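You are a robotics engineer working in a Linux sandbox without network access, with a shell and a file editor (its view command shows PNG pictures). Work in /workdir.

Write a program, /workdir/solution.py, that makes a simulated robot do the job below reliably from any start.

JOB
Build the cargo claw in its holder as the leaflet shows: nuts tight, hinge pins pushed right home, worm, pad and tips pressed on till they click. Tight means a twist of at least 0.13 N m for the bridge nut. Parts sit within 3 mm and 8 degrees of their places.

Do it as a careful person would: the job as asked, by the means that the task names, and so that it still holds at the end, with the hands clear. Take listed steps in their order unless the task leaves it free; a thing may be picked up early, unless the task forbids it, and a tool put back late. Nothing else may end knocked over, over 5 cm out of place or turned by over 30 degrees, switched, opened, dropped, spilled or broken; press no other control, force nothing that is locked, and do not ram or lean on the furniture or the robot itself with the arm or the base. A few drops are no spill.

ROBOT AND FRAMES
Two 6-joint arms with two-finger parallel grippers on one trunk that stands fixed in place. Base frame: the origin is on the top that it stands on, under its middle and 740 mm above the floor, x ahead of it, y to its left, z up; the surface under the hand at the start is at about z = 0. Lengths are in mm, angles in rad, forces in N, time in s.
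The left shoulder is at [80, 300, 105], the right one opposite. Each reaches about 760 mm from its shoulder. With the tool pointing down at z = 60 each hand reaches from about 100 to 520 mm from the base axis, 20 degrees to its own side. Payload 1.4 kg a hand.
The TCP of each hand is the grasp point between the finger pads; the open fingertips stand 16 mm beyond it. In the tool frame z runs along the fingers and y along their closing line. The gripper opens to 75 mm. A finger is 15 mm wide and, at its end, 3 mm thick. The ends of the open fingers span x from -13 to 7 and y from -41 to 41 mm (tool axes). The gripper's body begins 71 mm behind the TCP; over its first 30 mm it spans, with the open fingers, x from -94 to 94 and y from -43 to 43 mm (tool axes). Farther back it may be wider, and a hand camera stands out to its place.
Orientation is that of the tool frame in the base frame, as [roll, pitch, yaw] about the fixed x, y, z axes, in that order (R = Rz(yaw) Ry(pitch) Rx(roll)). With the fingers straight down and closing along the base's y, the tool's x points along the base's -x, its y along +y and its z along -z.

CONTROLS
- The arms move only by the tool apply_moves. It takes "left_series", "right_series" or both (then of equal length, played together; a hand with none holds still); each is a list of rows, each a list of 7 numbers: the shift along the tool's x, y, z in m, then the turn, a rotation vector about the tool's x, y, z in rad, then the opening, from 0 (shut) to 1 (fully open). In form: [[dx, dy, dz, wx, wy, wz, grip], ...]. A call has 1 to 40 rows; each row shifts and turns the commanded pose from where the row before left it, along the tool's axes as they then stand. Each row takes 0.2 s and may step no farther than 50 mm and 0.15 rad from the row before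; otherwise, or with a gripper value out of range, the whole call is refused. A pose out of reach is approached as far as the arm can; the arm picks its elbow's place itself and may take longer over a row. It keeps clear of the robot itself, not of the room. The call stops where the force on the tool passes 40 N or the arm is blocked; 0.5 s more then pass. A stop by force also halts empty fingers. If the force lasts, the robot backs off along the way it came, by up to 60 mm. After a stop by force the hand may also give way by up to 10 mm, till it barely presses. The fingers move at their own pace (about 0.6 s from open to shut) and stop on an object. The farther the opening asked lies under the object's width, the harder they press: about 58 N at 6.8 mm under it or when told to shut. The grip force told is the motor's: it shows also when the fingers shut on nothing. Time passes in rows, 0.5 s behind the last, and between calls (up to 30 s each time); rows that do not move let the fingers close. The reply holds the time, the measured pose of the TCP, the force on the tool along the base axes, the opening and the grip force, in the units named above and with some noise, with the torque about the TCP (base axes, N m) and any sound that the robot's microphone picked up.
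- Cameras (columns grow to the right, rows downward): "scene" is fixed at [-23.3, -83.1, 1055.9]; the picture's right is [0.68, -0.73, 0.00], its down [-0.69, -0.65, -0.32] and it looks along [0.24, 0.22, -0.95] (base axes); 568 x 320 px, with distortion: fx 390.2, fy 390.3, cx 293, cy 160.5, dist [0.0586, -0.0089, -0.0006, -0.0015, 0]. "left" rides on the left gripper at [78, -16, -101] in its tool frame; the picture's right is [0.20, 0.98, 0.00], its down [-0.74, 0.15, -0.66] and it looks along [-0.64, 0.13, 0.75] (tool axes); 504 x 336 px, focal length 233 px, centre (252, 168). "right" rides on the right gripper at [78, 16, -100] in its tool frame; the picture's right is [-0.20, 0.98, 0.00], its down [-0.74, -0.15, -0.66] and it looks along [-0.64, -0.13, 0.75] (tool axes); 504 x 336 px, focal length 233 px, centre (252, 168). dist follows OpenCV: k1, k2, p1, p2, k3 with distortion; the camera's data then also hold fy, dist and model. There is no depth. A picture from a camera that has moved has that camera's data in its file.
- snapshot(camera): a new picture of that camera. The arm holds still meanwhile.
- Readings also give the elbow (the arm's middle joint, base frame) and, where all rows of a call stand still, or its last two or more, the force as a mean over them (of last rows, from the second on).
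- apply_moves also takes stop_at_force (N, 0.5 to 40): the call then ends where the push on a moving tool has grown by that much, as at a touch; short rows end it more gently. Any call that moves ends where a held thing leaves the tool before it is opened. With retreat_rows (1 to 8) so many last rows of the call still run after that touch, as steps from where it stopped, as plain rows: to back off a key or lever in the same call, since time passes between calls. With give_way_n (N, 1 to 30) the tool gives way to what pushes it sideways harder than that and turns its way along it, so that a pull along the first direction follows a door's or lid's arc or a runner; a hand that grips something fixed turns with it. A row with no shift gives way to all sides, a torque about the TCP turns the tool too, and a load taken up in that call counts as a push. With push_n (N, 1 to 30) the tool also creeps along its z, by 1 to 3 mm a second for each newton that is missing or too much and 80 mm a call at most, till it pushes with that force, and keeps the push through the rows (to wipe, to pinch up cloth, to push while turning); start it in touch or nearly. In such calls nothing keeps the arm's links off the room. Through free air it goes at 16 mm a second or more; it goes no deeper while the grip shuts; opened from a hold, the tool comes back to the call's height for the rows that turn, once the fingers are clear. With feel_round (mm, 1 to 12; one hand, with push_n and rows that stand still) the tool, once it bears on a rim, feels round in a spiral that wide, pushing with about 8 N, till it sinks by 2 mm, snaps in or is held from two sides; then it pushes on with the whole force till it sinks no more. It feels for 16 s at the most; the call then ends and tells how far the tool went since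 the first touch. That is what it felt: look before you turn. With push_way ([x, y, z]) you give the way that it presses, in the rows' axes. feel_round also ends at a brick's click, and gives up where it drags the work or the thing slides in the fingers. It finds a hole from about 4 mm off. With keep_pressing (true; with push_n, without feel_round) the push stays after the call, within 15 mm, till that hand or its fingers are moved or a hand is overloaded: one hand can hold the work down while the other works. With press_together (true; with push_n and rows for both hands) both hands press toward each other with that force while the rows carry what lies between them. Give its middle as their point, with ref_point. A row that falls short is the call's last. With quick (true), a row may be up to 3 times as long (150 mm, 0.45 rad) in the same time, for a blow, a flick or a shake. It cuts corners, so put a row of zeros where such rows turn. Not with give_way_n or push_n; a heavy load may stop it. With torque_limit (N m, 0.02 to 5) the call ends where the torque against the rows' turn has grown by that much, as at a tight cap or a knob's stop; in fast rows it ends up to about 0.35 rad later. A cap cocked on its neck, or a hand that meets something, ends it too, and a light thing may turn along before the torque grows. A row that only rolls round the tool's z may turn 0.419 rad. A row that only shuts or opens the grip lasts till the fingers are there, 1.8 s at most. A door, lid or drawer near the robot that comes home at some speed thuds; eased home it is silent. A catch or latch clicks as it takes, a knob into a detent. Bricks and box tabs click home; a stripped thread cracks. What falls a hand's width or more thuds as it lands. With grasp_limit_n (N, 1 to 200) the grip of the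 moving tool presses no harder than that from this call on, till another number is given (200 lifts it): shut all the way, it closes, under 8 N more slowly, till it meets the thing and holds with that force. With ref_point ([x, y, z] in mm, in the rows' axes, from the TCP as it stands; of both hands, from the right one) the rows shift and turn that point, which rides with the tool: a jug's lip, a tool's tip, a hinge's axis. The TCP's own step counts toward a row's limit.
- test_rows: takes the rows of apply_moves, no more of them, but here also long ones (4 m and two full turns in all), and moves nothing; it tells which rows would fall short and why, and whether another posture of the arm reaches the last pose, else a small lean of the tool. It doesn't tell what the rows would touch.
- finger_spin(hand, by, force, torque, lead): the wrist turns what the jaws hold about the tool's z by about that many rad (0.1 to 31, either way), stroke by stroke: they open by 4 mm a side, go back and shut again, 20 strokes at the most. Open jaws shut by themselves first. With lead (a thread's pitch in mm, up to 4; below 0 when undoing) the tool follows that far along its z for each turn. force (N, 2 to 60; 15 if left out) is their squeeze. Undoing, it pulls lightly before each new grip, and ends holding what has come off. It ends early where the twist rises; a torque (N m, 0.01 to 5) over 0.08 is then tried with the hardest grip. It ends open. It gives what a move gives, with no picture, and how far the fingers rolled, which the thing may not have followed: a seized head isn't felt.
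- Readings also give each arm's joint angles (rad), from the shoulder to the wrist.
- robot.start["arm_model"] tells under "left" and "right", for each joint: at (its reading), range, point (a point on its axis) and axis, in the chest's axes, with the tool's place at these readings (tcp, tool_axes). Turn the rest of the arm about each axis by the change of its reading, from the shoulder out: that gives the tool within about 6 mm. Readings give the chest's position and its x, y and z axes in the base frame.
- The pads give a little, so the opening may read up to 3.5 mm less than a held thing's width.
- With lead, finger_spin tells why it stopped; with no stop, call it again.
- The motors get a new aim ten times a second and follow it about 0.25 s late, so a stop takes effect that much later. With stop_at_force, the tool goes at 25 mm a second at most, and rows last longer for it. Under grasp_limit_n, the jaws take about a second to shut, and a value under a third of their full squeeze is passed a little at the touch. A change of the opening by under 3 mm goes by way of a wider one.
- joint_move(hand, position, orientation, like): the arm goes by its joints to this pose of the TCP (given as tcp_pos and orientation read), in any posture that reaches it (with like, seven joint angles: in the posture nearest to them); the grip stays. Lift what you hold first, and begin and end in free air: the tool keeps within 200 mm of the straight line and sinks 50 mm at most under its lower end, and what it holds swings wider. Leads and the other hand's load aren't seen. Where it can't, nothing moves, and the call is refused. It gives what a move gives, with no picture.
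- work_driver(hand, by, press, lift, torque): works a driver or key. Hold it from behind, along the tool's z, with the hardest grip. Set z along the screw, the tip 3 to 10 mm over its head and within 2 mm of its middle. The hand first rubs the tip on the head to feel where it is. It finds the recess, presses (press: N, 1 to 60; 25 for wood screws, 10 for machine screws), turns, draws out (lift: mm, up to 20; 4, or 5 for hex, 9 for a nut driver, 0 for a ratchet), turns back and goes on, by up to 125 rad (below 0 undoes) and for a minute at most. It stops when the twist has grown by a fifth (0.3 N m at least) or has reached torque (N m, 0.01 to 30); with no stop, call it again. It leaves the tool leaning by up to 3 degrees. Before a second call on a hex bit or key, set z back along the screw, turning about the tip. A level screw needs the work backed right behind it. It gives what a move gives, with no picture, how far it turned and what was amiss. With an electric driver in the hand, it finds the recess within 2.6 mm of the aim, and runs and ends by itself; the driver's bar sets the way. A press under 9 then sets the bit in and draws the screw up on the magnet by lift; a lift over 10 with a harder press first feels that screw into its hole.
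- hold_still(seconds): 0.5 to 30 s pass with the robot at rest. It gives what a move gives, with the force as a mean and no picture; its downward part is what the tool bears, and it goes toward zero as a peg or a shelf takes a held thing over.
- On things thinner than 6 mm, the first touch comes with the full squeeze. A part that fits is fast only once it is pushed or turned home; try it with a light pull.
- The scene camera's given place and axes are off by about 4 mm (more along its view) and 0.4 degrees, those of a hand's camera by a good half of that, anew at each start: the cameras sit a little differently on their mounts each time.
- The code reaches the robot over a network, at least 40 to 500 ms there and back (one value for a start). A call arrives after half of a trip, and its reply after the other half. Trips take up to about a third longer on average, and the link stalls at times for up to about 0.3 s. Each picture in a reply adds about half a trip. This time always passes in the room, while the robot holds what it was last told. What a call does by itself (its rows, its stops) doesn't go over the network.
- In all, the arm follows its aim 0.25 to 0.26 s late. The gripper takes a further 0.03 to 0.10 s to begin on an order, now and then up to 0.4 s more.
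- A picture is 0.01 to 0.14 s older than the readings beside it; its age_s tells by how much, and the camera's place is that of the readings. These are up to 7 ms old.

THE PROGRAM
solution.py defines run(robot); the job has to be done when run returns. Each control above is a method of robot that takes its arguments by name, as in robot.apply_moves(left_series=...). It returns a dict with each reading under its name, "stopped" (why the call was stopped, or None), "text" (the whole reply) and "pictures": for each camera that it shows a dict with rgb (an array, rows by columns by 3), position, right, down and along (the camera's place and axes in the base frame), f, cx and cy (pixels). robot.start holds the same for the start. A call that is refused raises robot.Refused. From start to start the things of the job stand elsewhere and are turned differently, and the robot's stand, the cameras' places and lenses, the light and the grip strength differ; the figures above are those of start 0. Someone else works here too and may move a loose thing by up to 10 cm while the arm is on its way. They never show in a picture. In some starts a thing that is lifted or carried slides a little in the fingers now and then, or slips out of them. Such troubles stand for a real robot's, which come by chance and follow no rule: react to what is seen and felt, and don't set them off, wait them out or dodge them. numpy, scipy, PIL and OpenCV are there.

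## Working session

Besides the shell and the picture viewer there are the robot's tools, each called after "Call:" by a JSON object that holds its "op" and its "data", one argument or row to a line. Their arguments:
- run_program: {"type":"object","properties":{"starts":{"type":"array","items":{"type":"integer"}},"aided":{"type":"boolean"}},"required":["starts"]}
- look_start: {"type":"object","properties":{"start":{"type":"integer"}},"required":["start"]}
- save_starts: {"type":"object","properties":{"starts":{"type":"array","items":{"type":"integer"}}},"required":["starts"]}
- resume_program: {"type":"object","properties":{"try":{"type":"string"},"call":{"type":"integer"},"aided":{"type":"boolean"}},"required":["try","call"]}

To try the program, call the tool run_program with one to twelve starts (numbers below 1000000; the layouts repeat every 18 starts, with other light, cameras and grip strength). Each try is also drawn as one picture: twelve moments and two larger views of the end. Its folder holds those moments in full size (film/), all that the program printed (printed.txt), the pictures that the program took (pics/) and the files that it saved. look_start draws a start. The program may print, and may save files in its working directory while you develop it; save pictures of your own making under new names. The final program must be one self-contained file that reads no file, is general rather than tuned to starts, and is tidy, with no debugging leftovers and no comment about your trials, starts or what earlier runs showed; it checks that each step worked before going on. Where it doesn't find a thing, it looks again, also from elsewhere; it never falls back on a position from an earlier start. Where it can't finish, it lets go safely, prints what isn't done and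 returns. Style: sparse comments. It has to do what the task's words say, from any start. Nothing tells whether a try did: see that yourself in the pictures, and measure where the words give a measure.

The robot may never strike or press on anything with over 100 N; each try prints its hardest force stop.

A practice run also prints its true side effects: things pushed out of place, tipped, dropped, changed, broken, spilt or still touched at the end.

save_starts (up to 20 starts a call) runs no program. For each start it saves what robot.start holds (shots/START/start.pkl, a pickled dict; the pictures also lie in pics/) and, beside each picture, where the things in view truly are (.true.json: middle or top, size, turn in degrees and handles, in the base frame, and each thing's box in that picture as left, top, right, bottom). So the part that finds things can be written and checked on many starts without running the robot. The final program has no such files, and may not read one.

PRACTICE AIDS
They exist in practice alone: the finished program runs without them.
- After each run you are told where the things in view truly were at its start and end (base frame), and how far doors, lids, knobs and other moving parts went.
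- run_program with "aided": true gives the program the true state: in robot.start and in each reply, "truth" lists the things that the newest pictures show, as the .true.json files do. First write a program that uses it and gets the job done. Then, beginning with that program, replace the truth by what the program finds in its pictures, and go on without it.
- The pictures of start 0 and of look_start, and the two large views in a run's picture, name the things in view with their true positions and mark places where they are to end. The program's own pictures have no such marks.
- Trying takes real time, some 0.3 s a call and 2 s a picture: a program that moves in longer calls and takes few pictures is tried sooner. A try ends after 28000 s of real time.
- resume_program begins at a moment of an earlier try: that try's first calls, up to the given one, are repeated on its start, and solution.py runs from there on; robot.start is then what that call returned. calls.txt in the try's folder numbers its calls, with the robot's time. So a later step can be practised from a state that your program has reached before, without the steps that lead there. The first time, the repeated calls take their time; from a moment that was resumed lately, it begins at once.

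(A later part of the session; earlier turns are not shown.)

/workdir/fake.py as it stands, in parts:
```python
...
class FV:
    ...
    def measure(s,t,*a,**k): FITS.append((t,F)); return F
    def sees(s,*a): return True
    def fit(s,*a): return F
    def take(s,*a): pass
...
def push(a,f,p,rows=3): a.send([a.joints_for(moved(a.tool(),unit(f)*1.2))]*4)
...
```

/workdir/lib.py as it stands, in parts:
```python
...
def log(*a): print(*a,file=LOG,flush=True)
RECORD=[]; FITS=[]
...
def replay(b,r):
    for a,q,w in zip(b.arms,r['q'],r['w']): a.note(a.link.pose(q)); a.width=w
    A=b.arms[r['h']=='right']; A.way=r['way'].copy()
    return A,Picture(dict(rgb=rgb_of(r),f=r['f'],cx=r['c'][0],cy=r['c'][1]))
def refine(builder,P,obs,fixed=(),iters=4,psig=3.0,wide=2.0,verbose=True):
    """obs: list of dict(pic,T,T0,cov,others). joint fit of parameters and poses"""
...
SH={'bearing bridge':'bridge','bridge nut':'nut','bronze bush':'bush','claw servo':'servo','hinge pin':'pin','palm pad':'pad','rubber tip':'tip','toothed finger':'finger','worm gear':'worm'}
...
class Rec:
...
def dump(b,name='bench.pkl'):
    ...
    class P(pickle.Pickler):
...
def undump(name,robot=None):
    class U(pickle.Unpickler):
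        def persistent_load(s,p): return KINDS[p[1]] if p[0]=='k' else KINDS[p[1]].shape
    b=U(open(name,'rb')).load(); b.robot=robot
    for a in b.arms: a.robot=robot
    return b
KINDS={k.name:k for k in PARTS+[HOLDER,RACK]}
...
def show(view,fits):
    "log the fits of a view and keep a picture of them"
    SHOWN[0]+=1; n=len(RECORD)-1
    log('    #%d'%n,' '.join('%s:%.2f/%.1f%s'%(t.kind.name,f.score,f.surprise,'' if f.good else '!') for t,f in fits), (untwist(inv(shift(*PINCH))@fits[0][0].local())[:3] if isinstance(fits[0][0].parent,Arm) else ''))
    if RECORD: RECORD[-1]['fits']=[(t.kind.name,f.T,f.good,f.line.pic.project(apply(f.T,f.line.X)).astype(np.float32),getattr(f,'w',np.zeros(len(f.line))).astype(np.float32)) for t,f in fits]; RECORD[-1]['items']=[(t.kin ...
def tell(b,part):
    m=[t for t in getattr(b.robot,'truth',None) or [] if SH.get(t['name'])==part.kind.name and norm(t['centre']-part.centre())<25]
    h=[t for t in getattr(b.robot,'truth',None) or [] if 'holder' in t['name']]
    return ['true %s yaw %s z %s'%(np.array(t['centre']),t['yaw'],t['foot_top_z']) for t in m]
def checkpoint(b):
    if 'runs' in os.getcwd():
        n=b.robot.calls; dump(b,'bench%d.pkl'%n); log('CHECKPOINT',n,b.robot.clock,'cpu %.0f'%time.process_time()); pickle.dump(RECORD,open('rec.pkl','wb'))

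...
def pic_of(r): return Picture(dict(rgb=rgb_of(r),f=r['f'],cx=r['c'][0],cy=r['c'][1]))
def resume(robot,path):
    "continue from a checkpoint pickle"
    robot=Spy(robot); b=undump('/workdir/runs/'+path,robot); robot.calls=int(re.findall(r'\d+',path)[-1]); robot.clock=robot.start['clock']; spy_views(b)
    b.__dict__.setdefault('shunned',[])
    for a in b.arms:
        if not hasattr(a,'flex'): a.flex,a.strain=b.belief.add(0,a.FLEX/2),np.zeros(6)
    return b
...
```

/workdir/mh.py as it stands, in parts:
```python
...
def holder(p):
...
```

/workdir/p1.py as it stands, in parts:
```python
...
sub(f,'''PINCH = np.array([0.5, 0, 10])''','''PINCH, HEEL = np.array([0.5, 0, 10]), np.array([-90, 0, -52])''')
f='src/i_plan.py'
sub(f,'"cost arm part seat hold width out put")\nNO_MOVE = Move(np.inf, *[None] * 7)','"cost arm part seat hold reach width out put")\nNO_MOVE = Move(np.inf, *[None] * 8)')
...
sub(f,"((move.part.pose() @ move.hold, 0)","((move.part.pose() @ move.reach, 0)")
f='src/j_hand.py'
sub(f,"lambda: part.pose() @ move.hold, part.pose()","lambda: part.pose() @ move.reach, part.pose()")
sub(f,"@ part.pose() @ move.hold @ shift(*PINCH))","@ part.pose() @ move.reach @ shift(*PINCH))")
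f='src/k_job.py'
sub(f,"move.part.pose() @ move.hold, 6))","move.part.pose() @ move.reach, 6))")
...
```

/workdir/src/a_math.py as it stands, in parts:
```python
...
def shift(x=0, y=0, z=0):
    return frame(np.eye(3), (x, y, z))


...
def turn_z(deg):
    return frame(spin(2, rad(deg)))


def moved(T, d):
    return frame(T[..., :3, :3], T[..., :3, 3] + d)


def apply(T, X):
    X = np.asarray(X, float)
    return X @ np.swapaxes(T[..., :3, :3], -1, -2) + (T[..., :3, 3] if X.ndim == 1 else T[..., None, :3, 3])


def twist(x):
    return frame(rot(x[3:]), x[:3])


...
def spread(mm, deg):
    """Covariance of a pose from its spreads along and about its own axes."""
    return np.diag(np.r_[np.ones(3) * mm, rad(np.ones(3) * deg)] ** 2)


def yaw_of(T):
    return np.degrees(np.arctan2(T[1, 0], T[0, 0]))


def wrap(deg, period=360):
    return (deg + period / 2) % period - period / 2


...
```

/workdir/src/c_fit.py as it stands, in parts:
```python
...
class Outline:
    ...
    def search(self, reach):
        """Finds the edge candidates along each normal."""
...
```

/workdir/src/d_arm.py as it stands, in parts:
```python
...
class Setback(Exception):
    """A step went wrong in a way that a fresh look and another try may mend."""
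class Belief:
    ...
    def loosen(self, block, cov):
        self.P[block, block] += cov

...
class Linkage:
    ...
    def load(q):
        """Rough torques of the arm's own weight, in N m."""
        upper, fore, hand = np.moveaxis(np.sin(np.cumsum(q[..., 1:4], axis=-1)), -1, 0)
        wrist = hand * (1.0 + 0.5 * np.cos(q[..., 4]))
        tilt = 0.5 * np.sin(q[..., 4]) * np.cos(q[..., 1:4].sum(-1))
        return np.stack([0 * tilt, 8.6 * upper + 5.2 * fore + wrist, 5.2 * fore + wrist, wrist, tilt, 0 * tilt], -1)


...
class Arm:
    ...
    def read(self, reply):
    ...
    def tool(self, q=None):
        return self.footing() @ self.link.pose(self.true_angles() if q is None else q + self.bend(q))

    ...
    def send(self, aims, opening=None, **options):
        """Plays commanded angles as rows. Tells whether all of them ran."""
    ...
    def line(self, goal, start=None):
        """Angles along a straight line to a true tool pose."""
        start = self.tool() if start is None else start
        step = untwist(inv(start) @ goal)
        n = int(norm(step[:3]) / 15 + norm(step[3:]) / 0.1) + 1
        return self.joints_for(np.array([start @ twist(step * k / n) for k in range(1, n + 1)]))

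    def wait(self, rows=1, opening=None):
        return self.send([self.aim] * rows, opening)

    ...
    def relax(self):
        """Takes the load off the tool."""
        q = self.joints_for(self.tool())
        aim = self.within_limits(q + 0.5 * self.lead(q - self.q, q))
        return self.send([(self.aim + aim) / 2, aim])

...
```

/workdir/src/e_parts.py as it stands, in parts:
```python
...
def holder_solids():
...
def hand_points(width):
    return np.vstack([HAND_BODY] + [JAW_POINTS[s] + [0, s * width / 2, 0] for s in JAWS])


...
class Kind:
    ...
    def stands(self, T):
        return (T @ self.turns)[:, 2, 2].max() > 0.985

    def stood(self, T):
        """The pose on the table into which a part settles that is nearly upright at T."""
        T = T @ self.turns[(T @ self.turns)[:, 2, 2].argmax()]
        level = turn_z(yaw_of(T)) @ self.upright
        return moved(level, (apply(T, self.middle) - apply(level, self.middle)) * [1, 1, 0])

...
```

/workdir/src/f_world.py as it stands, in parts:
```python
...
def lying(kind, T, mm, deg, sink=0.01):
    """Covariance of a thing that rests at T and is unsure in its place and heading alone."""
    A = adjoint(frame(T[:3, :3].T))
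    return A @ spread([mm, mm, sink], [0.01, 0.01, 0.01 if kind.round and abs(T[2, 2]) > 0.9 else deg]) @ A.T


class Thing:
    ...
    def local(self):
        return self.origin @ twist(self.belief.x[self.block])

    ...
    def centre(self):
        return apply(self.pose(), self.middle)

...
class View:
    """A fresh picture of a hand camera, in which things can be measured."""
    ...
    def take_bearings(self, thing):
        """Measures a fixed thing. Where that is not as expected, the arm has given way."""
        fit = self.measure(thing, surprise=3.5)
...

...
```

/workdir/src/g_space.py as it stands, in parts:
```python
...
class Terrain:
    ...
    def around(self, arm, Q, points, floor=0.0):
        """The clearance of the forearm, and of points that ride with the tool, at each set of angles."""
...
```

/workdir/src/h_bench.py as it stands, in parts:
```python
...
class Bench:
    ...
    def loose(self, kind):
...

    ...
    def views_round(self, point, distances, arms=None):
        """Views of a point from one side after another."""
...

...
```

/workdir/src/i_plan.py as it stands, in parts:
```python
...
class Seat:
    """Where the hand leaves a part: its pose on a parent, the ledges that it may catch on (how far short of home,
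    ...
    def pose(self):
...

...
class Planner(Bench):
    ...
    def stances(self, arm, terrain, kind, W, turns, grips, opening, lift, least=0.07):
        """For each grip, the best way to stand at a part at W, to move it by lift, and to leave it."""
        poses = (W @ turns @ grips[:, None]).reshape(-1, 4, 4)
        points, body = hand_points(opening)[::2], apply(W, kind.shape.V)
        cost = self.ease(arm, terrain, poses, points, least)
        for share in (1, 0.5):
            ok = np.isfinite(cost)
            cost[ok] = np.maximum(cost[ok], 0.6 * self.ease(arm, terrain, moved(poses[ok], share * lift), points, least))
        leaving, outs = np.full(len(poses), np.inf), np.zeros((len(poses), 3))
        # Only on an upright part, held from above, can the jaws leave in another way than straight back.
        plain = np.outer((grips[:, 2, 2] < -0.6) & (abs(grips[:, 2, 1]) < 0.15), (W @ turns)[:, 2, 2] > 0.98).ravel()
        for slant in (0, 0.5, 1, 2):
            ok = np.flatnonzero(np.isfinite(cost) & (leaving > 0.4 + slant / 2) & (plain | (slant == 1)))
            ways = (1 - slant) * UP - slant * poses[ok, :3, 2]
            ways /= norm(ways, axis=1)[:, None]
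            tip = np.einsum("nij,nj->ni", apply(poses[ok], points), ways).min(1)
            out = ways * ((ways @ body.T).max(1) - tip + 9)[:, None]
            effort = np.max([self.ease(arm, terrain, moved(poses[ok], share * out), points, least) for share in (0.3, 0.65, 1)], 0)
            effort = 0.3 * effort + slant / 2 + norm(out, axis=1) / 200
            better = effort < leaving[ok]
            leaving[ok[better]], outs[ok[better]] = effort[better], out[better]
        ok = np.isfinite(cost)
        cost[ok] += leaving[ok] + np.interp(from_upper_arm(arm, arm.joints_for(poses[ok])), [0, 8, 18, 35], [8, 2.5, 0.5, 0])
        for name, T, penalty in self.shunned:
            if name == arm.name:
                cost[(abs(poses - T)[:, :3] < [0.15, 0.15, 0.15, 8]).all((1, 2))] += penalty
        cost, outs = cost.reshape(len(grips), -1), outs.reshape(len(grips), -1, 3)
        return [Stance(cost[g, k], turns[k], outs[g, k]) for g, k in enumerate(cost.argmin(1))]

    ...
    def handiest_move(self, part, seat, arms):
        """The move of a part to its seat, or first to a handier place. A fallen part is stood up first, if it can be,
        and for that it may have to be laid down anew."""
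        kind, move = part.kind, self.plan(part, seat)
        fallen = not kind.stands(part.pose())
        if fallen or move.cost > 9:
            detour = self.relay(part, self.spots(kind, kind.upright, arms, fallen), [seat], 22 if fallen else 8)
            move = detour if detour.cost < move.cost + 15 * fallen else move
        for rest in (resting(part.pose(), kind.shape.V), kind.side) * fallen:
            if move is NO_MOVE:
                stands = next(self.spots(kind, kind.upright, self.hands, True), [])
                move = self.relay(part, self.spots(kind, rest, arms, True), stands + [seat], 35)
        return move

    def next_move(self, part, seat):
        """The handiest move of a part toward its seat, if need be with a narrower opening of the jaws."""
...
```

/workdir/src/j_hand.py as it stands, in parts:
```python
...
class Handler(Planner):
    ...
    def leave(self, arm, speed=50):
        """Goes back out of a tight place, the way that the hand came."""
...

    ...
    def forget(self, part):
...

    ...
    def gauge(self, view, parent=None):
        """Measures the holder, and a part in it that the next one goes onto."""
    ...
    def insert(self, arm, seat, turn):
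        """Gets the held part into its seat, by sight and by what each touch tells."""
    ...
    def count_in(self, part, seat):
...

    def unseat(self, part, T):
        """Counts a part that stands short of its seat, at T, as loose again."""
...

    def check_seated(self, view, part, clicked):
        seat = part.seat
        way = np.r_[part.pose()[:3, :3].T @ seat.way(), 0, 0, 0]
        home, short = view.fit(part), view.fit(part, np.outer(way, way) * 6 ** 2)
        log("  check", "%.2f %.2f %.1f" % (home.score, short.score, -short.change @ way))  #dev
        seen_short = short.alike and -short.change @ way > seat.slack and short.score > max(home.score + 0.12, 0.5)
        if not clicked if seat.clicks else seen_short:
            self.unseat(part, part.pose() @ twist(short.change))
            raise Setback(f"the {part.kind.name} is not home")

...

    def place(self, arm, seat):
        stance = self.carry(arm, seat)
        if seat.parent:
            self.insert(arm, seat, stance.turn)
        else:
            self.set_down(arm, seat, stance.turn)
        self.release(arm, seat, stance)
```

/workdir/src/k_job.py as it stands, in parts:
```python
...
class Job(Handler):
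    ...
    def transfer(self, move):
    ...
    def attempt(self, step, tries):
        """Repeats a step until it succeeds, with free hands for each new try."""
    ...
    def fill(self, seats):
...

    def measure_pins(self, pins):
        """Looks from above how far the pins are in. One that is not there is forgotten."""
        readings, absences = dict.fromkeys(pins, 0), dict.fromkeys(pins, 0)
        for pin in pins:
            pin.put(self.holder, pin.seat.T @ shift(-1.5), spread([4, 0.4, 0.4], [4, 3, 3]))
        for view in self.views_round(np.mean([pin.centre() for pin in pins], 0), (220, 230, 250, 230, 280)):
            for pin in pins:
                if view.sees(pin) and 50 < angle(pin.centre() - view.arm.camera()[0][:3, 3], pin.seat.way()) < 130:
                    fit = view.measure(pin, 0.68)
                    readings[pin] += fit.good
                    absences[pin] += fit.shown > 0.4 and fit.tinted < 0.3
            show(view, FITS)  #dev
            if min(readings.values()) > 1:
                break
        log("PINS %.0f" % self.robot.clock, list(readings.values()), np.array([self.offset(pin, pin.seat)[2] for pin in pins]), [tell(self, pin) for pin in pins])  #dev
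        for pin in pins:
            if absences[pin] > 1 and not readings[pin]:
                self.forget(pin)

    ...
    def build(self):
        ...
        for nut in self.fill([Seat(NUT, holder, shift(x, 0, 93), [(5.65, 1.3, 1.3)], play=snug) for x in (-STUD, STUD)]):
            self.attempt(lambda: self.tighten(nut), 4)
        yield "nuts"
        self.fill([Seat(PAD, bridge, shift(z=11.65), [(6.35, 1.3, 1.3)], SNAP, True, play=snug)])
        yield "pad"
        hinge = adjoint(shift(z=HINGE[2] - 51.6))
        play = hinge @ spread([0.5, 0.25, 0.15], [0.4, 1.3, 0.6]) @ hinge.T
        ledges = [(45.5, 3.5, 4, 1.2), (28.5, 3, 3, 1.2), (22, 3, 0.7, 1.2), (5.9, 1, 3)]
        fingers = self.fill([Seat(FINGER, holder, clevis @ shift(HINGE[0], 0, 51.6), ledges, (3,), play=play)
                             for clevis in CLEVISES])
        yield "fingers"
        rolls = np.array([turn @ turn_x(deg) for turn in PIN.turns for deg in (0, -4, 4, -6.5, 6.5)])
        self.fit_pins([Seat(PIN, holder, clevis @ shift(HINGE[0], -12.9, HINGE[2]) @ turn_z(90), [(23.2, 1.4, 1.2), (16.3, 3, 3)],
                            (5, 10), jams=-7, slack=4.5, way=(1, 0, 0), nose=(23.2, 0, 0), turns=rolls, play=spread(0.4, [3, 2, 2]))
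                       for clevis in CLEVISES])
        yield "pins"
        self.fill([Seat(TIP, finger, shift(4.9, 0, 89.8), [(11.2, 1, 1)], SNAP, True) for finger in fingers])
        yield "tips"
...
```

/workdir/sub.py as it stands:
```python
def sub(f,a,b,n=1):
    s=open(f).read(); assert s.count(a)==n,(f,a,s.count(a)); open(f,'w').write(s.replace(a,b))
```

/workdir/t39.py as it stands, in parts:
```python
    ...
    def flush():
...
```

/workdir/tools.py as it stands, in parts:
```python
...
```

```bash
cd /workdir; cat > t44.py <<'E'
from lib import *
for d in sorted(glob.glob('runs/02[13]_*')):
    if not os.path.exists(d+'/rec.pkl'): continue
    L=open(d+'/log.txt').read().split('\n'); R=pickle.load(open(d+'/rec.pkl','rb')); out=[]; cur=None
    for l in L:
        if l.startswith('MOVE'):
            cur=[] if l.split()[2]=='tip' else None
            if cur is not None: out.append(cur)
        elif cur is not None and l.startswith('    #') and 'finger:' in l:
            i=int(l.split()[0][1:]); m=re.search(r'finger:([\d.]+)/([\d.]+)(!?)',l)
            if i>=len(R): continue
            T=[f[1] for f in R[i]['fits'] if f[0]=='finger'][0]; I=min([t for k,t in R[i]['items'] if k=='finger'],key=lambda t:norm(t[:3,3]-T[:3,3]))
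            e=apply(inv(I)@T,(4.9,0,101))-(4.9,0,101)
            if m[3]: cur.append('!%s/%s(%.1f,%.1f,%.1f)'%(m[1],m[2],*e))
        elif cur is not None and l.startswith('  aligned'): cur.append('A(%s)'%','.join(re.findall(r'-?\d+\.\d?',l.split('[')[1])[:2]))
        elif cur is not None and 'snap' in l: cur.append('SNAP')
    for c in out:
        if sum(x[0]=='!' for x in c)>1 and 'SNAP' in c: print(d[5:],' '.join(c))
E
python t44.py
```

```text
021_start22 !0.72/4.2(0.6,2.1,0.0) !0.72/3.6(0.5,2.2,0.4) A(0.4,0.1) SNAP
021_start22 !0.68/3.9(-0.9,1.5,-0.6) !0.68/3.9(-1.1,1.5,-0.7) A(-0.3,-0.2) SNAP
021_start26 !0.73/4.3(-1.8,1.2,-0.7) !0.73/3.8(-1.9,1.3,-0.5) !0.74/4.0(-1.9,1.0,-1.1) A(-0.0,0.0) SNAP
021_start33 !0.73/4.4(-1.4,1.8,-0.5) !0.73/4.1(-1.6,1.6,-0.7) A(-0.2,0.4) SNAP
021_start35 !0.72/4.3(-2.3,1.6,-0.2) !0.73/3.7(-2.3,1.3,-0.4) A(-0.3,0.0) SNAP
023_start36 !0.70/4.9(-1.9,2.3,0.2) !0.67/4.7(-2.0,2.3,0.1) A(0.1,0.0) !0.68/4.3(-0.9,2.3,-0.0) !0.67/4.3(-2.0,2.2,0.1) A(-0.9,0.2) SNAP
023_start37 !0.68/5.1(-0.4,2.4,-0.5) !0.74/5.5(-0.3,2.5,-0.5) A(0.4,0.1) !0.71/6.0(-1.3,3.1,0.4) !0.71/4.8(-1.0,2.4,-0.7) A(-0.4,0.0) !0.70/5.6(-0.4,3.2,-0.0) !0.69/4.0(0.3,2.1,0.3) A(-1.4,0.2) !0.69/5.4(-0.5,3.4,-0.1) !0.74/3.6(-0.6,2.2,-0.5) A(1.6,-0.3) !0.71/5.5(-1.8,3.6,0.0) !0.70/3.6(-0.9,2.3,-0.8) A(-1.9,0.7) !0.69/5.4(-0.9,4.0,-0.7) A(1.1,-0.1) !0.71/6.9(-1.8,3.2,-0.1) !0.65/4.6(-1.9,2.4,-0.8) !0.71/4.4(-0.7,2.2,0.5) A(-2.5,0.7) !0.66/6.3(-2.7,3.6,-0.4) !0.68/4.0(-2.1,2.3,-0.6) A(1.3,0.9) !0.72/6.2(-3.0,4.0,-0.2) !0.72/3.9(-2.2,2.5,-0.6) A(-0.6,1.3) !0.68/4.7(-4.0,3.1,-0.0) A(-0.0,-0.4) A(-0.6,-0.2) SNAP
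023_start37 !0.70/5.1(-2.6,2.2,-0.5) !0.69/4.8(-2.6,2.3,-0.4) A(0.4,0.4) !0.69/4.6(-2.9,2.4,-0.3) !0.69/4.5(-2.7,2.5,-0.3) A(-0.2,-0.0) !0.69/4.4(-2.9,2.4,-0.5) !0.69/4.0(-2.9,2.2,-0.3) A(-0.9,-0.3) !0.68/4.2(-3.0,2.5,-0.4) !0.69/3.7(-2.8,2.4,-0.2) A(-1.1,0.0) SNAP
023_start38 !0.74/4.0(-1.7,1.6,-0.3) !0.74/3.9(-2.2,1.5,-0.4) A(0.3,-0.1) !0.73/3.6(-2.1,1.2,-1.1) A(-0.2,0.0) SNAP
023_start41 !0.75/5.1(-0.4,2.4,0.5) !0.71/4.8(-0.6,2.4,0.4) A(-0.3,0.2) !0.69/4.4(0.2,2.4,0.5) !0.73/4.1(-0.7,2.2,0.2) A(-1.1,0.3) !0.72/4.3(0.2,2.4,0.4) !0.75/3.9(-0.8,2.2,0.2) A(-1.2,0.2) !0.73/3.8(0.1,2.3,0.2) A(1.5,-0.3) A(-0.2,-0.6) SNAP
023_start43 !0.75/3.9(0.4,1.6,0.3) !0.72/3.8(0.7,1.6,0.5) A(0.1,0.5) SNAP
023_start43 !0.67/4.2(1.1,1.8,1.5) !0.66/4.5(1.2,2.1,1.0) A(0.3,0.4) !0.67/5.3(1.9,2.7,1.7) !0.68/4.1(0.7,2.0,0.7) A(-1.2,0.1) !0.66/4.5(1.2,2.7,0.5) !0.66/3.6(1.1,1.8,1.2) A(1.5,0.0) A(-0.4,-0.1) SNAP
023_start44 !0.72/3.7(0.1,1.4,-0.7) !0.68/3.8(0.1,1.6,-0.6) A(0.4,0.1) SNAP
023_start45 !0.66/4.2(-2.1,1.5,-0.4) !0.68/3.9(-2.3,1.2,-0.7) A(-0.1,-0.0) !0.65/5.6(-1.7,2.3,-1.2) !0.68/3.6(-2.0,1.7,0.9) A(-0.9,2.6) SNAP
023_start48 !0.71/3.6(-1.8,1.2,-0.5) !0.70/3.7(-2.1,1.1,-0.8) A(0.3,-0.3) A(0.0,0.6) SNAP
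023_start49 !0.70/3.7(-2.2,1.2,-0.8) !0.70/4.3(-2.2,1.3,-1.2) A(-0.2,0.6) !0.71/4.0(-1.0,1.4,-0.9) A(-0.2,0.2) SNAP
023_start50 !0.71/4.8(1.5,1.9,0.9) !0.66/4.4(1.3,1.9,0.9) A(0.0,0.3) !0.67/4.4(1.9,2.1,1.4) !0.65/3.7(0.9,1.7,0.9) A(-0.8,0.5) SNAP
023_start52 !0.72/3.9(-1.7,1.6,-0.2) !0.72/3.9(-1.9,1.3,-0.8) A(-0.2,1.1) A(0.5,-0.1) SNAP
023_start52 !0.76/4.6(0.7,2.0,0.5) !0.70/4.1(0.6,2.0,0.3) A(-0.6,-0.0) !0.74/4.0(1.5,1.8,0.8) !0.74/3.8(0.7,1.8,0.7) A(1.1,-0.3) !0.75/3.7(0.9,1.8,0.4) A(-0.8,0.) SNAP
```

```bash
cd /workdir; cat > t45.py <<'E'
from lib import *
A={'finger':[],'tip':[],'nut':[],'pin':[]}
for d in sorted(glob.glob('runs/02[13]_*')):
    if not os.path.exists(d+'/rec.pkl'): continue
    R=pickle.load(open(d+'/rec.pkl','rb')); last={}
    for r in R:
        for t in r['truth'] or []:
            k=SH.get(t['name']); c=np.array(t['centre'])
            if k=='pad' and abs(c[2]-97)<2: last['c']=c
    if 'c' not in last: continue
    H=np.array([275.4 if last['c'][0]<300 else 325.4,133+50*round((last['c'][1]-133)/50)])
    for r in R:
        for t in r['truth'] or []:
            k=SH.get(t['name']); c=np.array(t['centre']); e=c[:2]-H
            if k in A and abs(c[2]-{'finger':102,'tip':151,'nut':95,'pin':62}[k])<1.5 and norm(e)<60:
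                last[k,int(np.degrees(np.arctan2(e[1],e[0]))%360//90) if k!='nut' else int(e[0]>0)]=e,t['yaw']
    for k in A:
        v=[(last[k,j]) for j in range(4) if (k,j) in last]
        if len(v)==4:
            A[k].append([[*(turn_z(-45-90*j)[:2,:2]@v[j][0]),wrap(v[j][1]-45,90)] for j in range(4)])
for k in A:
    if A[k]: a=np.array(A[k]); print(k,len(a),a.mean((0,1)),a.std((0,1)),a.mean(0).round(1).tolist())
for d in sorted(glob.glob('runs/023_*')):
    b=undump(d+'/end.pkl'); print(d[-2:],'%.2f'%yaw_of(b.holder.pose()),[(apply(inv(f.seat.T)@f.local(),(4.9,0,101))-(4.9,0,101))[:2].round(1).tolist() for f in b.all(FINGER) if f.seat])
E
python t45.py
```

```text
finger 21 [44.71  0.92  1.12] [2.29 0.45 0.5 ] [[45.2, 0.8, 1.2], [44.9, 0.8, 1.3], [44.6, 1.1, 1.0], [44.1, 1.0, 1.0]]
pin 18 [ 46.24 -13.63   1.26] [0.62 3.87 1.26] [[46.5, -13.0, 1.3], [46.2, -13.1, 0.7], [45.7, -14.2, 1.4], [46.7, -14.2, 1.6]]
36 -0.11 [[-0.7, -0.4], [0.0, 0.1], [-0.5, 0.0], [-0.5, -0.8]]
37 1.01 [[0.1, 0.9], [-0.4, 0.1], [-0.4, 0.5], [-0.7, -0.3]]
38 0.52 [[-0.2, 0.4], [-0.0, 0.3], [-0.5, 0.2], [-0.6, 0.3]]
39 -0.06 [[-1.1, -0.2], [-0.7, 0.3], [0.6, -1.1], [-2.7, 1.2]]
41 -0.07 [[-0.5, 0.7], [-1.9, 0.0], [-0.1, 0.7], [-0.2, 0.4]]
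43 -0.78 [[-0.1, 0.6], [-0.1, 0.4], [0.1, 0.8], [-0.2, 0.4]]
44 0.14 [[-0.9, -0.6], [-81.4, 0.7], [-0.4, -0.2], [0.9, -0.7]]
45 -0.69 [[-1.2, 0.2], [0.2, -0.0], [-0.6, 0.6], [-0.5, 0.9]]
48 -0.20 [[-1.5, 0.3], [-0.8, 0.5], [-0.1, 0.3], [-0.2, 0.0]]
49 0.13 [[-0.1, 0.1], [0.3, 0.3], [-0.1, 0.1], [-0.2, -0.1]]
50 0.00 [[-0.5, 0.4], [0.0, 0.2], [0.9, 0.3], [-0.5, 0.2]]
52 0.27 [[-0.2, 0.4], [0.0, 0.6], [-0.1, 0.4], [-0.3, -0.1]]
```

```bash
cd /workdir; cat > t46.py <<'E'
from lib import *
def builder(P):
    S=holder_solids(); out=[]
    for i,(V,m) in enumerate(S):
        if m=='plate': V=apply(shift(P['px'],P['py'])@turn_z(P['pyaw']),V)
        elif m=='black': V=apply(shift(P['px'],P['py'])@turn_z(P['cyaw']),V)
        elif i==1: V=apply(turn_z(P['byaw']),V)
        elif m in('post','bright'): V=apply(turn_z(P['syaw']),V)
        out.append((V,m))
    return out
for d in sorted(glob.glob('runs/023_*'))[int(sys.argv[1])::2]:
    R=pickle.load(open(d+'/rec.pkl','rb')); obs=[]
    for r in R:
        F=[f for f in r.get('fits',[]) if f[0]=='holder' and f[2]]
        if F and r['tag'] in('release','sight') and r['clock']<1300:
            L=inv(r['lens']); w=r['w'][r['h']=='right']
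            others=[(PALM,L)]+[(JAWS[s],L@shift(0,s*w/2)) for s in JAWS]+[(KINDS[k].shape,T) for k,T in r['items'] if k not in('holder','rack') and norm(T[:3,3]-F[0][1][:3,3])<200]
            obs.append(dict(r=r,T=F[0][1],T0=F[0][1],cov=spread(2,1.5),others=others,step=4))
    obs=obs[::max(len(obs)//9,1)][:10]
    for o in obs: o['pic']=pic_of(o['r'])
    ty=[t['yaw'] for r in R for t in r['truth'] or [] if 'holder' in t['name']][:1]; fy=np.mean([wrap(t['yaw']-45,90) for r in R[-60:] for t in r['truth'] or [] if 'finger' in t['name'] and t['centre'][2]==102])
    print(d[-2:],ty,'%.1f'%fy,end=' '); refine(builder,dict(px=0,py=0,pyaw=0,cyaw=0,byaw=0,syaw=0),obs,iters=4,wide=1.6); sys.stdout.flush()
E
(OMP_NUM_THREADS=1 timeout 250 python t46.py 0 > o0.txt 2>&1 & OMP_NUM_THREADS=1 timeout 250 python t46.py 1 > o1.txt 2>&1; wait); cat o0.txt o1.txt
```

```text
36 [] 1.4 score 0.734 px=0.47, py=-0.11, pyaw=0.18, cyaw=0.31, byaw=0.25, syaw=-0.01
38 [] 1.1 score 0.769 px=0.41, py=0.04, pyaw=0.32, cyaw=0.79, byaw=-0.03, syaw=0.11
41 [] 1.0 score 0.721 px=0.31, py=0.23, pyaw=0.56, cyaw=0.56, byaw=-0.08, syaw=0.00
44 [] 1.0 score 0.722 px=0.06, py=0.03, pyaw=-0.03, cyaw=-0.13, byaw=0.01, syaw=0.07
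48 [] 1.4 score 0.752 px=0.37, py=0.19, pyaw=0.50, cyaw=0.55, byaw=0.02, syaw=-0.01
50 [] 1.3 score 0.702 px=0.24, py=0.05, pyaw=0.17, cyaw=-0.06, byaw=-0.05, syaw=0.06
37 [] 1.0 score 0.719 px=0.34, py=-0.02, pyaw=0.28, cyaw=0.72, byaw=-0.02, syaw=0.06
39 [] 1.7 score 0.654 px=0.51, py=0.43, pyaw=0.18, cyaw=0.12, byaw=0.03, syaw=-0.09
43 [] 1.5 score 0.71 px=0.48, py=0.26, pyaw=0.45, cyaw=0.59, byaw=-0.05, syaw=-0.02
45 [] 1.3 score 0.69 px=-0.09, py=0.06, pyaw=0.77, cyaw=0.90, byaw=0.02, syaw=0.04
49 [] 1.0 score 0.735 px=0.39, py=0.03, pyaw=0.63, cyaw=0.67, byaw=-0.20, syaw=0.01
52 [] 1.3 score 0.729 px=0.50, py=-0.01, pyaw=0.47, cyaw=0.64, byaw=-0.19, syaw=0.02
```

```bash
cd /workdir; cat > t47.py <<'E'
from lib import *
for d in sorted(glob.glob('runs/023_*')):
    L=open(d+'/log.txt').read().split('\n'); R=pickle.load(open(d+'/rec.pkl','rb'))
    k=[i for i,l in enumerate(L) if l.startswith('PINS')]
    if not k: continue
    k=k[0]; c=max(i for i in range(k) if L[i].startswith('CHECKPOINT')); b=undump(d+'/bench%s.pkl'%L[c].split()[1])
    ids=[int(l.split()[0][1:]) for l in L[c:k] if l.startswith('    #')]; out=[]
    for i in ids:
        A,pic=replay(b,R[i]); v=View(A,b.things,pic); v.take_bearings(b.holder)
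        fs=[v.fit(f) for f in b.all(FINGER)]
        out.append(' '.join('%.2f%s/%.1f/s%.1f'%(f.score,'' if f.alike else '!',f.surprise,f.shown) for f in fs))
    print(d[-2:],' | '.join(out))
E
OMP_NUM_THREADS=1 python t47.py
```

```text
36 0.73/3.3/s0.9 0.70/2.3/s0.8 0.70/4.0/s0.9 0.69/1.7/s0.8 | 0.69/4.7/s0.8 0.73/2.9/s0.9 0.67/3.7/s0.4 0.72/4.0/s0.9 | 0.74/4.0/s0.9 0.55/1.6/s0.8 0.59/2.1/s0.5 0.71/1.4/s0.9
37 0.70/4.6/s0.9 0.68/2.4/s0.8 0.62/1.3/s0.4 0.35/3.5/s1.0 | 0.66/4.4/s0.5 0.67/1.7/s0.9 0.71/1.6/s0.8 0.78/4.8/s1.0 | 0.68/4.4/s1.0 0.68/2.5/s0.9 0.68/1.2/s0.8 0.68/4.7/s0.7
38 0.80/0.8/s0.4 0.77/1.5/s0.9 0.73/5.0/s0.8 0.79/5.7/s1.0 | 0.69/3.7/s0.9 0.80/1.8/s0.9 0.74/4.1/s1.0 0.72/4.6/s0.6 | 0.74/2.9/s0.7 0.73/2.4/s0.9 0.79/4.2/s1.0 0.71/3.5/s0.6
39 0.72/0.7/s0.8 0.75/3.3/s0.9 0.79/3.0/s0.3 0.32!/2.1/s1.0 | 0.74/1.0/s1.0 0.75/3.0/s0.8 0.76/3.6/s0.9 0.24!/6.1/s0.9
41 0.67/3.8/s1.0 0.69/1.8/s0.7 0.67/5.0/s0.9 0.72/1.2/s0.4 | 0.71/3.8/s1.0 0.64/2.9/s0.9 0.68/4.3/s0.5 0.73/3.1/s0.8 | 0.65/2.1/s0.5 0.69/2.2/s0.9 0.70/4.5/s0.9 0.66/1.7/s0.7 | 0.65/2.2/s0.5 0.51/1.5/s0.8 0.69/5.6/s1.0 0.69/3.1/s0.7
43 0.71/2.1/s0.5 0.66/3.3/s0.5 0.74/5.2/s0.9 0.71/2.6/s1.0 | 0.64/2.4/s1.0 0.66/3.9/s1.0 0.70/5.2/s1.0 0.67/2.1/s0.9 | 0.60/2.0/s0.6 0.68/4.1/s0.9 0.63/2.6/s0.9 0.55/1.0/s0.8
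45 0.73/1.6/s0.5 0.68/3.4/s0.5 0.69/2.4/s1.0 0.71/4.1/s1.0 | 0.62/2.4/s1.0 0.71/2.9/s0.9 0.65/2.6/s1.0 0.67/2.9/s0.8 | 0.62/1.6/s0.8 0.71/3.0/s0.9 0.65/1.8/s0.9 0.63/1.0/s0.5
48 0.81/0.4/s0.4 0.72/1.6/s0.4 0.76/5.3/s1.0 0.76/3.6/s1.0 | 0.66/1.6/s1.0 0.75/2.7/s1.0 0.72/3.3/s1.0 0.74/2.7/s0.9 | 0.69/0.9/s0.9 0.72/2.6/s0.9 0.70/1.6/s0.9 0.74/0.7/s0.5
49 0.73/2.7/s0.9 0.74/3.7/s0.5 0.69/2.2/s0.5 0.70/4.4/s1.0 | 0.69/1.2/s1.0 0.71/3.6/s1.0 0.67/2.8/s1.0 0.66/4.0/s0.9 | 0.64/0.7/s0.5 0.71/2.1/s0.9 0.62/2.0/s0.8 0.72/4.1/s0.9
50 0.63/3.7/s1.0 0.61/2.1/s0.8 0.61/4.1/s0.9 0.71/3.6/s0.3 | 0.60/3.9/s0.9 0.59/2.5/s1.0 0.65/2.3/s0.6 0.71/3.9/s0.9
52 0.74/2.8/s1.0 0.72/3.1/s0.3 0.70/3.4/s0.9 0.70/1.4/s0.8 | 0.71/3.3/s1.0 0.77/3.4/s0.9 0.70/1.9/s0.8 0.68/2.0/s0.9
```

```bash
cd /workdir; cat > p2.py <<'E'
from sub import sub
f='src/i_plan.py'
sub(f,'''        for name, T, penalty in self.shunned:
            if name == arm.name:
                cost[(abs(poses - T)[:, :3] < [0.15, 0.15, 0.15, 8]).all((1, 2))] += penalty
''','''        shame = sum(penalty for name, T, penalty in self.shunned) * 0
''') if 0 else None
sub(f,'''        for name, T, penalty in self.shunned:
            if name == arm.name:
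                cost[(abs(poses - T)[:, :3] < [0.15, 0.15, 0.15, 8]).all((1, 2))] += penalty
''','''        penalties = np.zeros(len(poses))
        for name, T, penalty in self.shunned:
            if name == arm.name:
                penalties[(abs(poses - T)[:, :3] < [0.15, 0.15, 0.15, 8]).all((1, 2))] += penalty
        cost += np.where(penalties < 20, penalties, np.inf)
''')
sub(f,"if fallen or move.cost > 9:","if fallen or move.cost > 8:")
f='src/j_hand.py'
a=open(f).read(); i=a.index("    def check_seated("); j=a.index("    def place(self, arm, seat):")
a=a[:i]+'''    def seen_home(self, view, part, clicked=False):
        """Whether a picture shows a part in its seat. One that stands short of it counts as loose again."""
        seat = part.seat
        way = np.r_[part.pose()[:3, :3].T @ seat.way(), 0, 0, 0]
        home, short = view.fit(part), view.fit(part, np.outer(way, way) * 6 ** 2)
        log("  check", "%.2f %.2f %.1f" % (home.score, short.score, -short.change @ way))  #dev
        seen_short = short.alike and -short.change @ way > seat.slack and short.score > max(home.score + 0.12, 0.5)
        if not clicked if seat.clicks else seen_short:
            self.unseat(part, part.pose() @ twist(short.change))
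            raise Setback(f"the {part.kind.name} is not home")
        return home.alike and home.score > 0.52

    def confirm(self, parts):
        """Looks from one side after another until some parts have shown in their seats. Forgets those that don't."""
        misses = dict.fromkeys(parts, 0)
        for view in self.views_round(np.mean([part.centre() for part in parts], 0), (220, 240, 220, 260)):
            for part in filter(view.sees, list(misses)):
                misses[part] += 1
                if self.seen_home(view, part):
                    del misses[part]
            if not misses:
                return
        gone = [part for part in misses if misses[part] > 1]
        for part in gone:
            self.unseat(part, part.pose())
            self.forget(part)
        if gone:
            raise Setback(f"the {gone[0].kind.name} did not stay in its seat")

    def let_go(self, arm, seat, out):
        """Opens the jaws as wide as their way out allows, so that they don't drag the part along."""
        terrain, way, width = self.terrain(arm), np.vstack([arm.q, arm.line(moved(arm.tool(), out))]), arm.held.width
        gaps = [gap for gap in (8, 12) if terrain.around(arm, way, hand_points(width + gap)[::2]).min() > 2]
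        log("  gaps", gaps)  #dev
        arm.wait(2, width + max([seat.gap, *gaps]))
        arm.held, arm.refuge = None, moved(arm.tool(), out)

    def release(self, arm, seat, stance):
        """Lets go of a part that is in its seat or on the table, and looks whether it stays."""
        part, kind = arm.held, seat.kind
        arm.relax()
        if seat.clicks and not arm.clicked:
            arm.push(seat.presses[-1] * seat.way(), apply(part.local(), seat.nose))
            arm.relax()
        W = part.pose()
        self.let_go(arm, seat, stance.out)
        if seat.parent:
            self.count_in(part, seat)
        elif kind.stands(seat.T):
            W = kind.stood(W)
            part.put(None, W, lying(kind, W, 3, 4))
        else:
            part.put(None, W, spread(3, 4))
            part.suspect = True
        self.leave(arm)
        view = View(arm, self.things)
        self.gauge(view)
        if seat.parent and not self.seen_home(view, part, arm.clicked) and kind in (BUSH, BRIDGE, NUT, FINGER):
            return self.confirm([part])
        fit = view.measure(part, surprise=3.5 if seat.parent else 6)
        if not seat.parent and not fit.good:
            self.belief.loosen(part.block, lying(kind, W, 10, 15))
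            fit = view.measure(part, 0.58)
        show(view, FITS[::-1])  #dev
        log("  released %.0f" % self.robot.clock, part.kind.name, fit.good, self.belief.x[part.block] * [1, 1, 1, 57, 57, 57], tell(self, part))  #dev
        if not seat.parent and (part.suspect or not fit.good):
            self.forget(part)

'''+a[j:]
open(f,'w').write(a)
f='src/k_job.py'
sub(f,'''    def measure_pins(self, pins):''','''    def fit_fingers(self, seats):
        """Puts the fingers in, and sees that all still stand: until they are pinned, they may topple."""
        for _ in range(4):
            fingers = self.fill(seats)
            with contextlib.suppress(Setback):
                self.attempt(lambda: self.confirm(fingers), 1)
                return fingers
        raise Setback("a finger does not stay in its seat")

    def measure_pins(self, pins):''')
sub(f,'''        fingers = self.fill([Seat(FINGER, holder, clevis @ shift(HINGE[0], 0, 51.6), ledges, (3,), play=play)
                             for clevis in CLEVISES])''','''        fingers = self.fit_fingers([Seat(FINGER, holder, clevis @ shift(HINGE[0], 0, 51.6), ledges, (3,), play=play)
                                    for clevis in CLEVISES])''')
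E
python p2.py; cat > drive_res.py <<'E'
import sys; sys.path.insert(0,'/workdir')
from lib import *
import traceback,resource
class Cap(Exception): pass
def run(robot):
    t0=robot.start['clock']
    b=resume(robot,'023_start39/bench860.pkl' if t0>1480 else '023_start44/bench718.pkl'); robot=b.robot; send=Arm.send
    def snd(a,*k,**o):
        if robot.clock>t0+800: raise Cap()
        return send(a,*k,**o)
    Arm.send=snd
    try:
        try:
            b.fit_fingers([f.seat for f in b.all(FINGER)]); log('DONE %.0f'%robot.clock,'fingers')
            if t0<1480:
                pin=[p for p in b.loose(PIN) if abs(p.centre()[1]-282)<8][0]
                seat=Seat(PIN, b.holder, CLEVISES[0] @ shift(HINGE[0], -12.9, HINGE[2]) @ turn_z(90), [(23.2, 1.4, 1.2), (16.3, 3, 3)], way=(1, 0, 0), nose=(23.2, 0, 0))
                b.attempt(lambda:b.transfer(b.next_move(pin,seat)),3)
        except Setback as e: log('FAILED %.0f'%robot.clock,e)
    except Cap: log('CAPPED')
    except Exception: log('CRASH',traceback.format_exc()[-900:])
    log('END',robot.clock,len(RECORD),'cpu %.0f'%time.process_time())
    pickle.dump(RECORD,open('rec.pkl','wb')); dump(b,'end.pkl')
E
cp drive_res.py solution.py; cat fake.py | sed -n 70,100p; sed -i 's/^    def fit(s,\*a): return F/    def fit(s,*a): return F/' fake.py; OMP_NUM_THREADS=1 timeout 400 python fake.py 8 2>&1 | cut -c1-130 | tail -32
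```

```text
    return B
if __name__=='__main__':
  for n in map(int,sys.argv[1].split(',')):
    print('=====',n); t0=time.time(); setup(n)
    try: list(B.build()); B.finish()
    except Exception: print(traceback.format_exc()[-900:])
    print('clock',B.robot.clock,'cpu',time.time()-t0,'rss',resource.getrusage(0).ru_maxrss/1000)
MOVE 69 bush left 4.2 [  95. -148.    5.] -> [329. 133.  74.] lean 0 [0.  0.  9.5] [ 0.    0.   15.55]
MOVE 113 bridge left 8.7 [  45. -117.    9.] -> [329. 133.  77.] lean 25 [0.  0.  9.8] [ 0.    0.   24.92]
MOVE 159 nut left 2.6 [ 287. -203.    7.] -> [355. 132.  93.] lean 25 [ 0.  0. 12.] [ 0.    0.   18.77]
MOVE 188 nut left 2.5 [ 241. -158.    7.] -> [302. 133.  93.] lean 20 [ 0.  0. 12.] [ 0.    0.   18.54]
TIGHTEN 219 left lean 5 224
TIGHTEN 396 left lean 5 224
MOVE 578 pad right 4.1 [ 429. -268.    8.] -> [329. 133.  89.] lean 30 [ 0.  0. 10.] [ 0.   0.  22.9]
MOVE 613 finger left 6.3 [464. 283.  60.] -> [166. -24.   1.] lean 10 [11.  0. 42.] [ 0.    0.   74.85]
MOVE 641 finger left 2.7 [165. -25.  51.] -> [296. 166.  52.] lean 25 [17.  0. 51.] [ 0.    0.   66.72]
MOVE 680 finger left 4.9 [435. 333.  61.] -> [165. -26.   1.] lean 20 [11.  0. 42.] [ 0.    0.   75.53]
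MOVE 714 finger right 2.8 [165. -25.  51.] -> [296. 101.  52.] lean 25 [17.  0. 51.] [ 0.    0.   66.72]
MOVE 750 finger left 3.3 [376. 434.  60.] -> [361. 165.  52.] lean 20 [17.  0. 51.] [ 0.    0.   66.51]
MOVE 789 finger left 2.4 [406. 383.  60.] -> [361. 100.  52.] lean 20 [17.  0. 51.] [ 0.    0.   66.56]
MOVE 827 pin left 6.4 [167. 237.   6.] -> [155.  -5.   6.] lean 0 [-14.    0.    3.8] [ 0.   0.  16.9]
MOVE 858 pin left 3.7 [155.  -5.   6.] -> [370. 156.  64.] lean 0 [-21.    0.    3.8] [ 0.   0.  16.9]
   skid left [-0.5  0.7  0.8  1.6  0.1  0.3] [-0.2 -0.7] [ 0.  0. 10. 20.  0. 25.]
MOVE 909 pin left 13.0 [149. 284.   6.] -> [155.  -5.   6.] lean 0 [15.   0.   3.2] [ 0.   0.  17.5]
MOVE 941 pin left 3.2 [155.  -5.   6.] -> [287. 110.  64.] lean 30 [-21.    0.    3.8] [ 0.   0.  18.8]
   skid left [-0.7 -0.5  2.2  0.9 -0.   0.1] [ 0. -2.] [  0.  17.   0. -34.   0.  -8.]
MOVE 986 pin left 3.1 [185. 432.   6.] -> [351.  91.  64.] lean 5 [-18.    0.    3.8] [ 0.    0.   17.18]
   skid left [-0.9  0.4  1.3  1.6 -0.1  1.4] [-0.3 -1.1] [21.  0.  0.  0.  0. 13.]
MOVE 1045 pin left 2.7 [165. 193.   6.] -> [306. 175.  64.] lean 5 [-18.    0.    3.8] [ 0.    0.   17.35]
   skid left [-0.2  0.1  1.7  1.2 -0.  -0.9] [ 0.9 -0.3] [-22.   0.   0.  11.   0.   0.]
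POKE 1109 left 4.6 [ 0.06  0.3  -0.95] [-0.69 -0.67 -0.26]
POKE 1128 left 2.3 [-0.07 -0.41 -0.91] [-0.3  -0.86  0.42]
POKE 1149 left 1.6 [ 0.59 -0.32 -0.74] [-0.71  0.24 -0.67]
POKE 1172 left 1.7 [ 0.12  0.12 -0.98] [0.26 0.95 0.15]
MOVE 1200 tip left 3.3 [428.   6.  10.] -> [293. 169. 141.] lean 30 [ 0.  0. 11.] [ 0.   0.  25.9]
MOVE 1234 tip right 3.2 [ 485. -134.   10.] -> [364.  96. 141.] lean 30 [ 0.  0. 11.] [ 0.   0.  25.9]
MOVE 1271 tip left 3.2 [464.  10.  10.] -> [365. 168. 141.] lean 25 [ 0.  0. 11.] [ 0.    0.   25.72]
MOVE 1309 tip right 3.1 [ 370. -230.   10.] -> [292.  97. 141.] lean 25 [ 0.  0. 11.] [ 0.    0.   25.72]
clock 1340.3000000000006 cpu 97.79617500305176 rss 229.256
```

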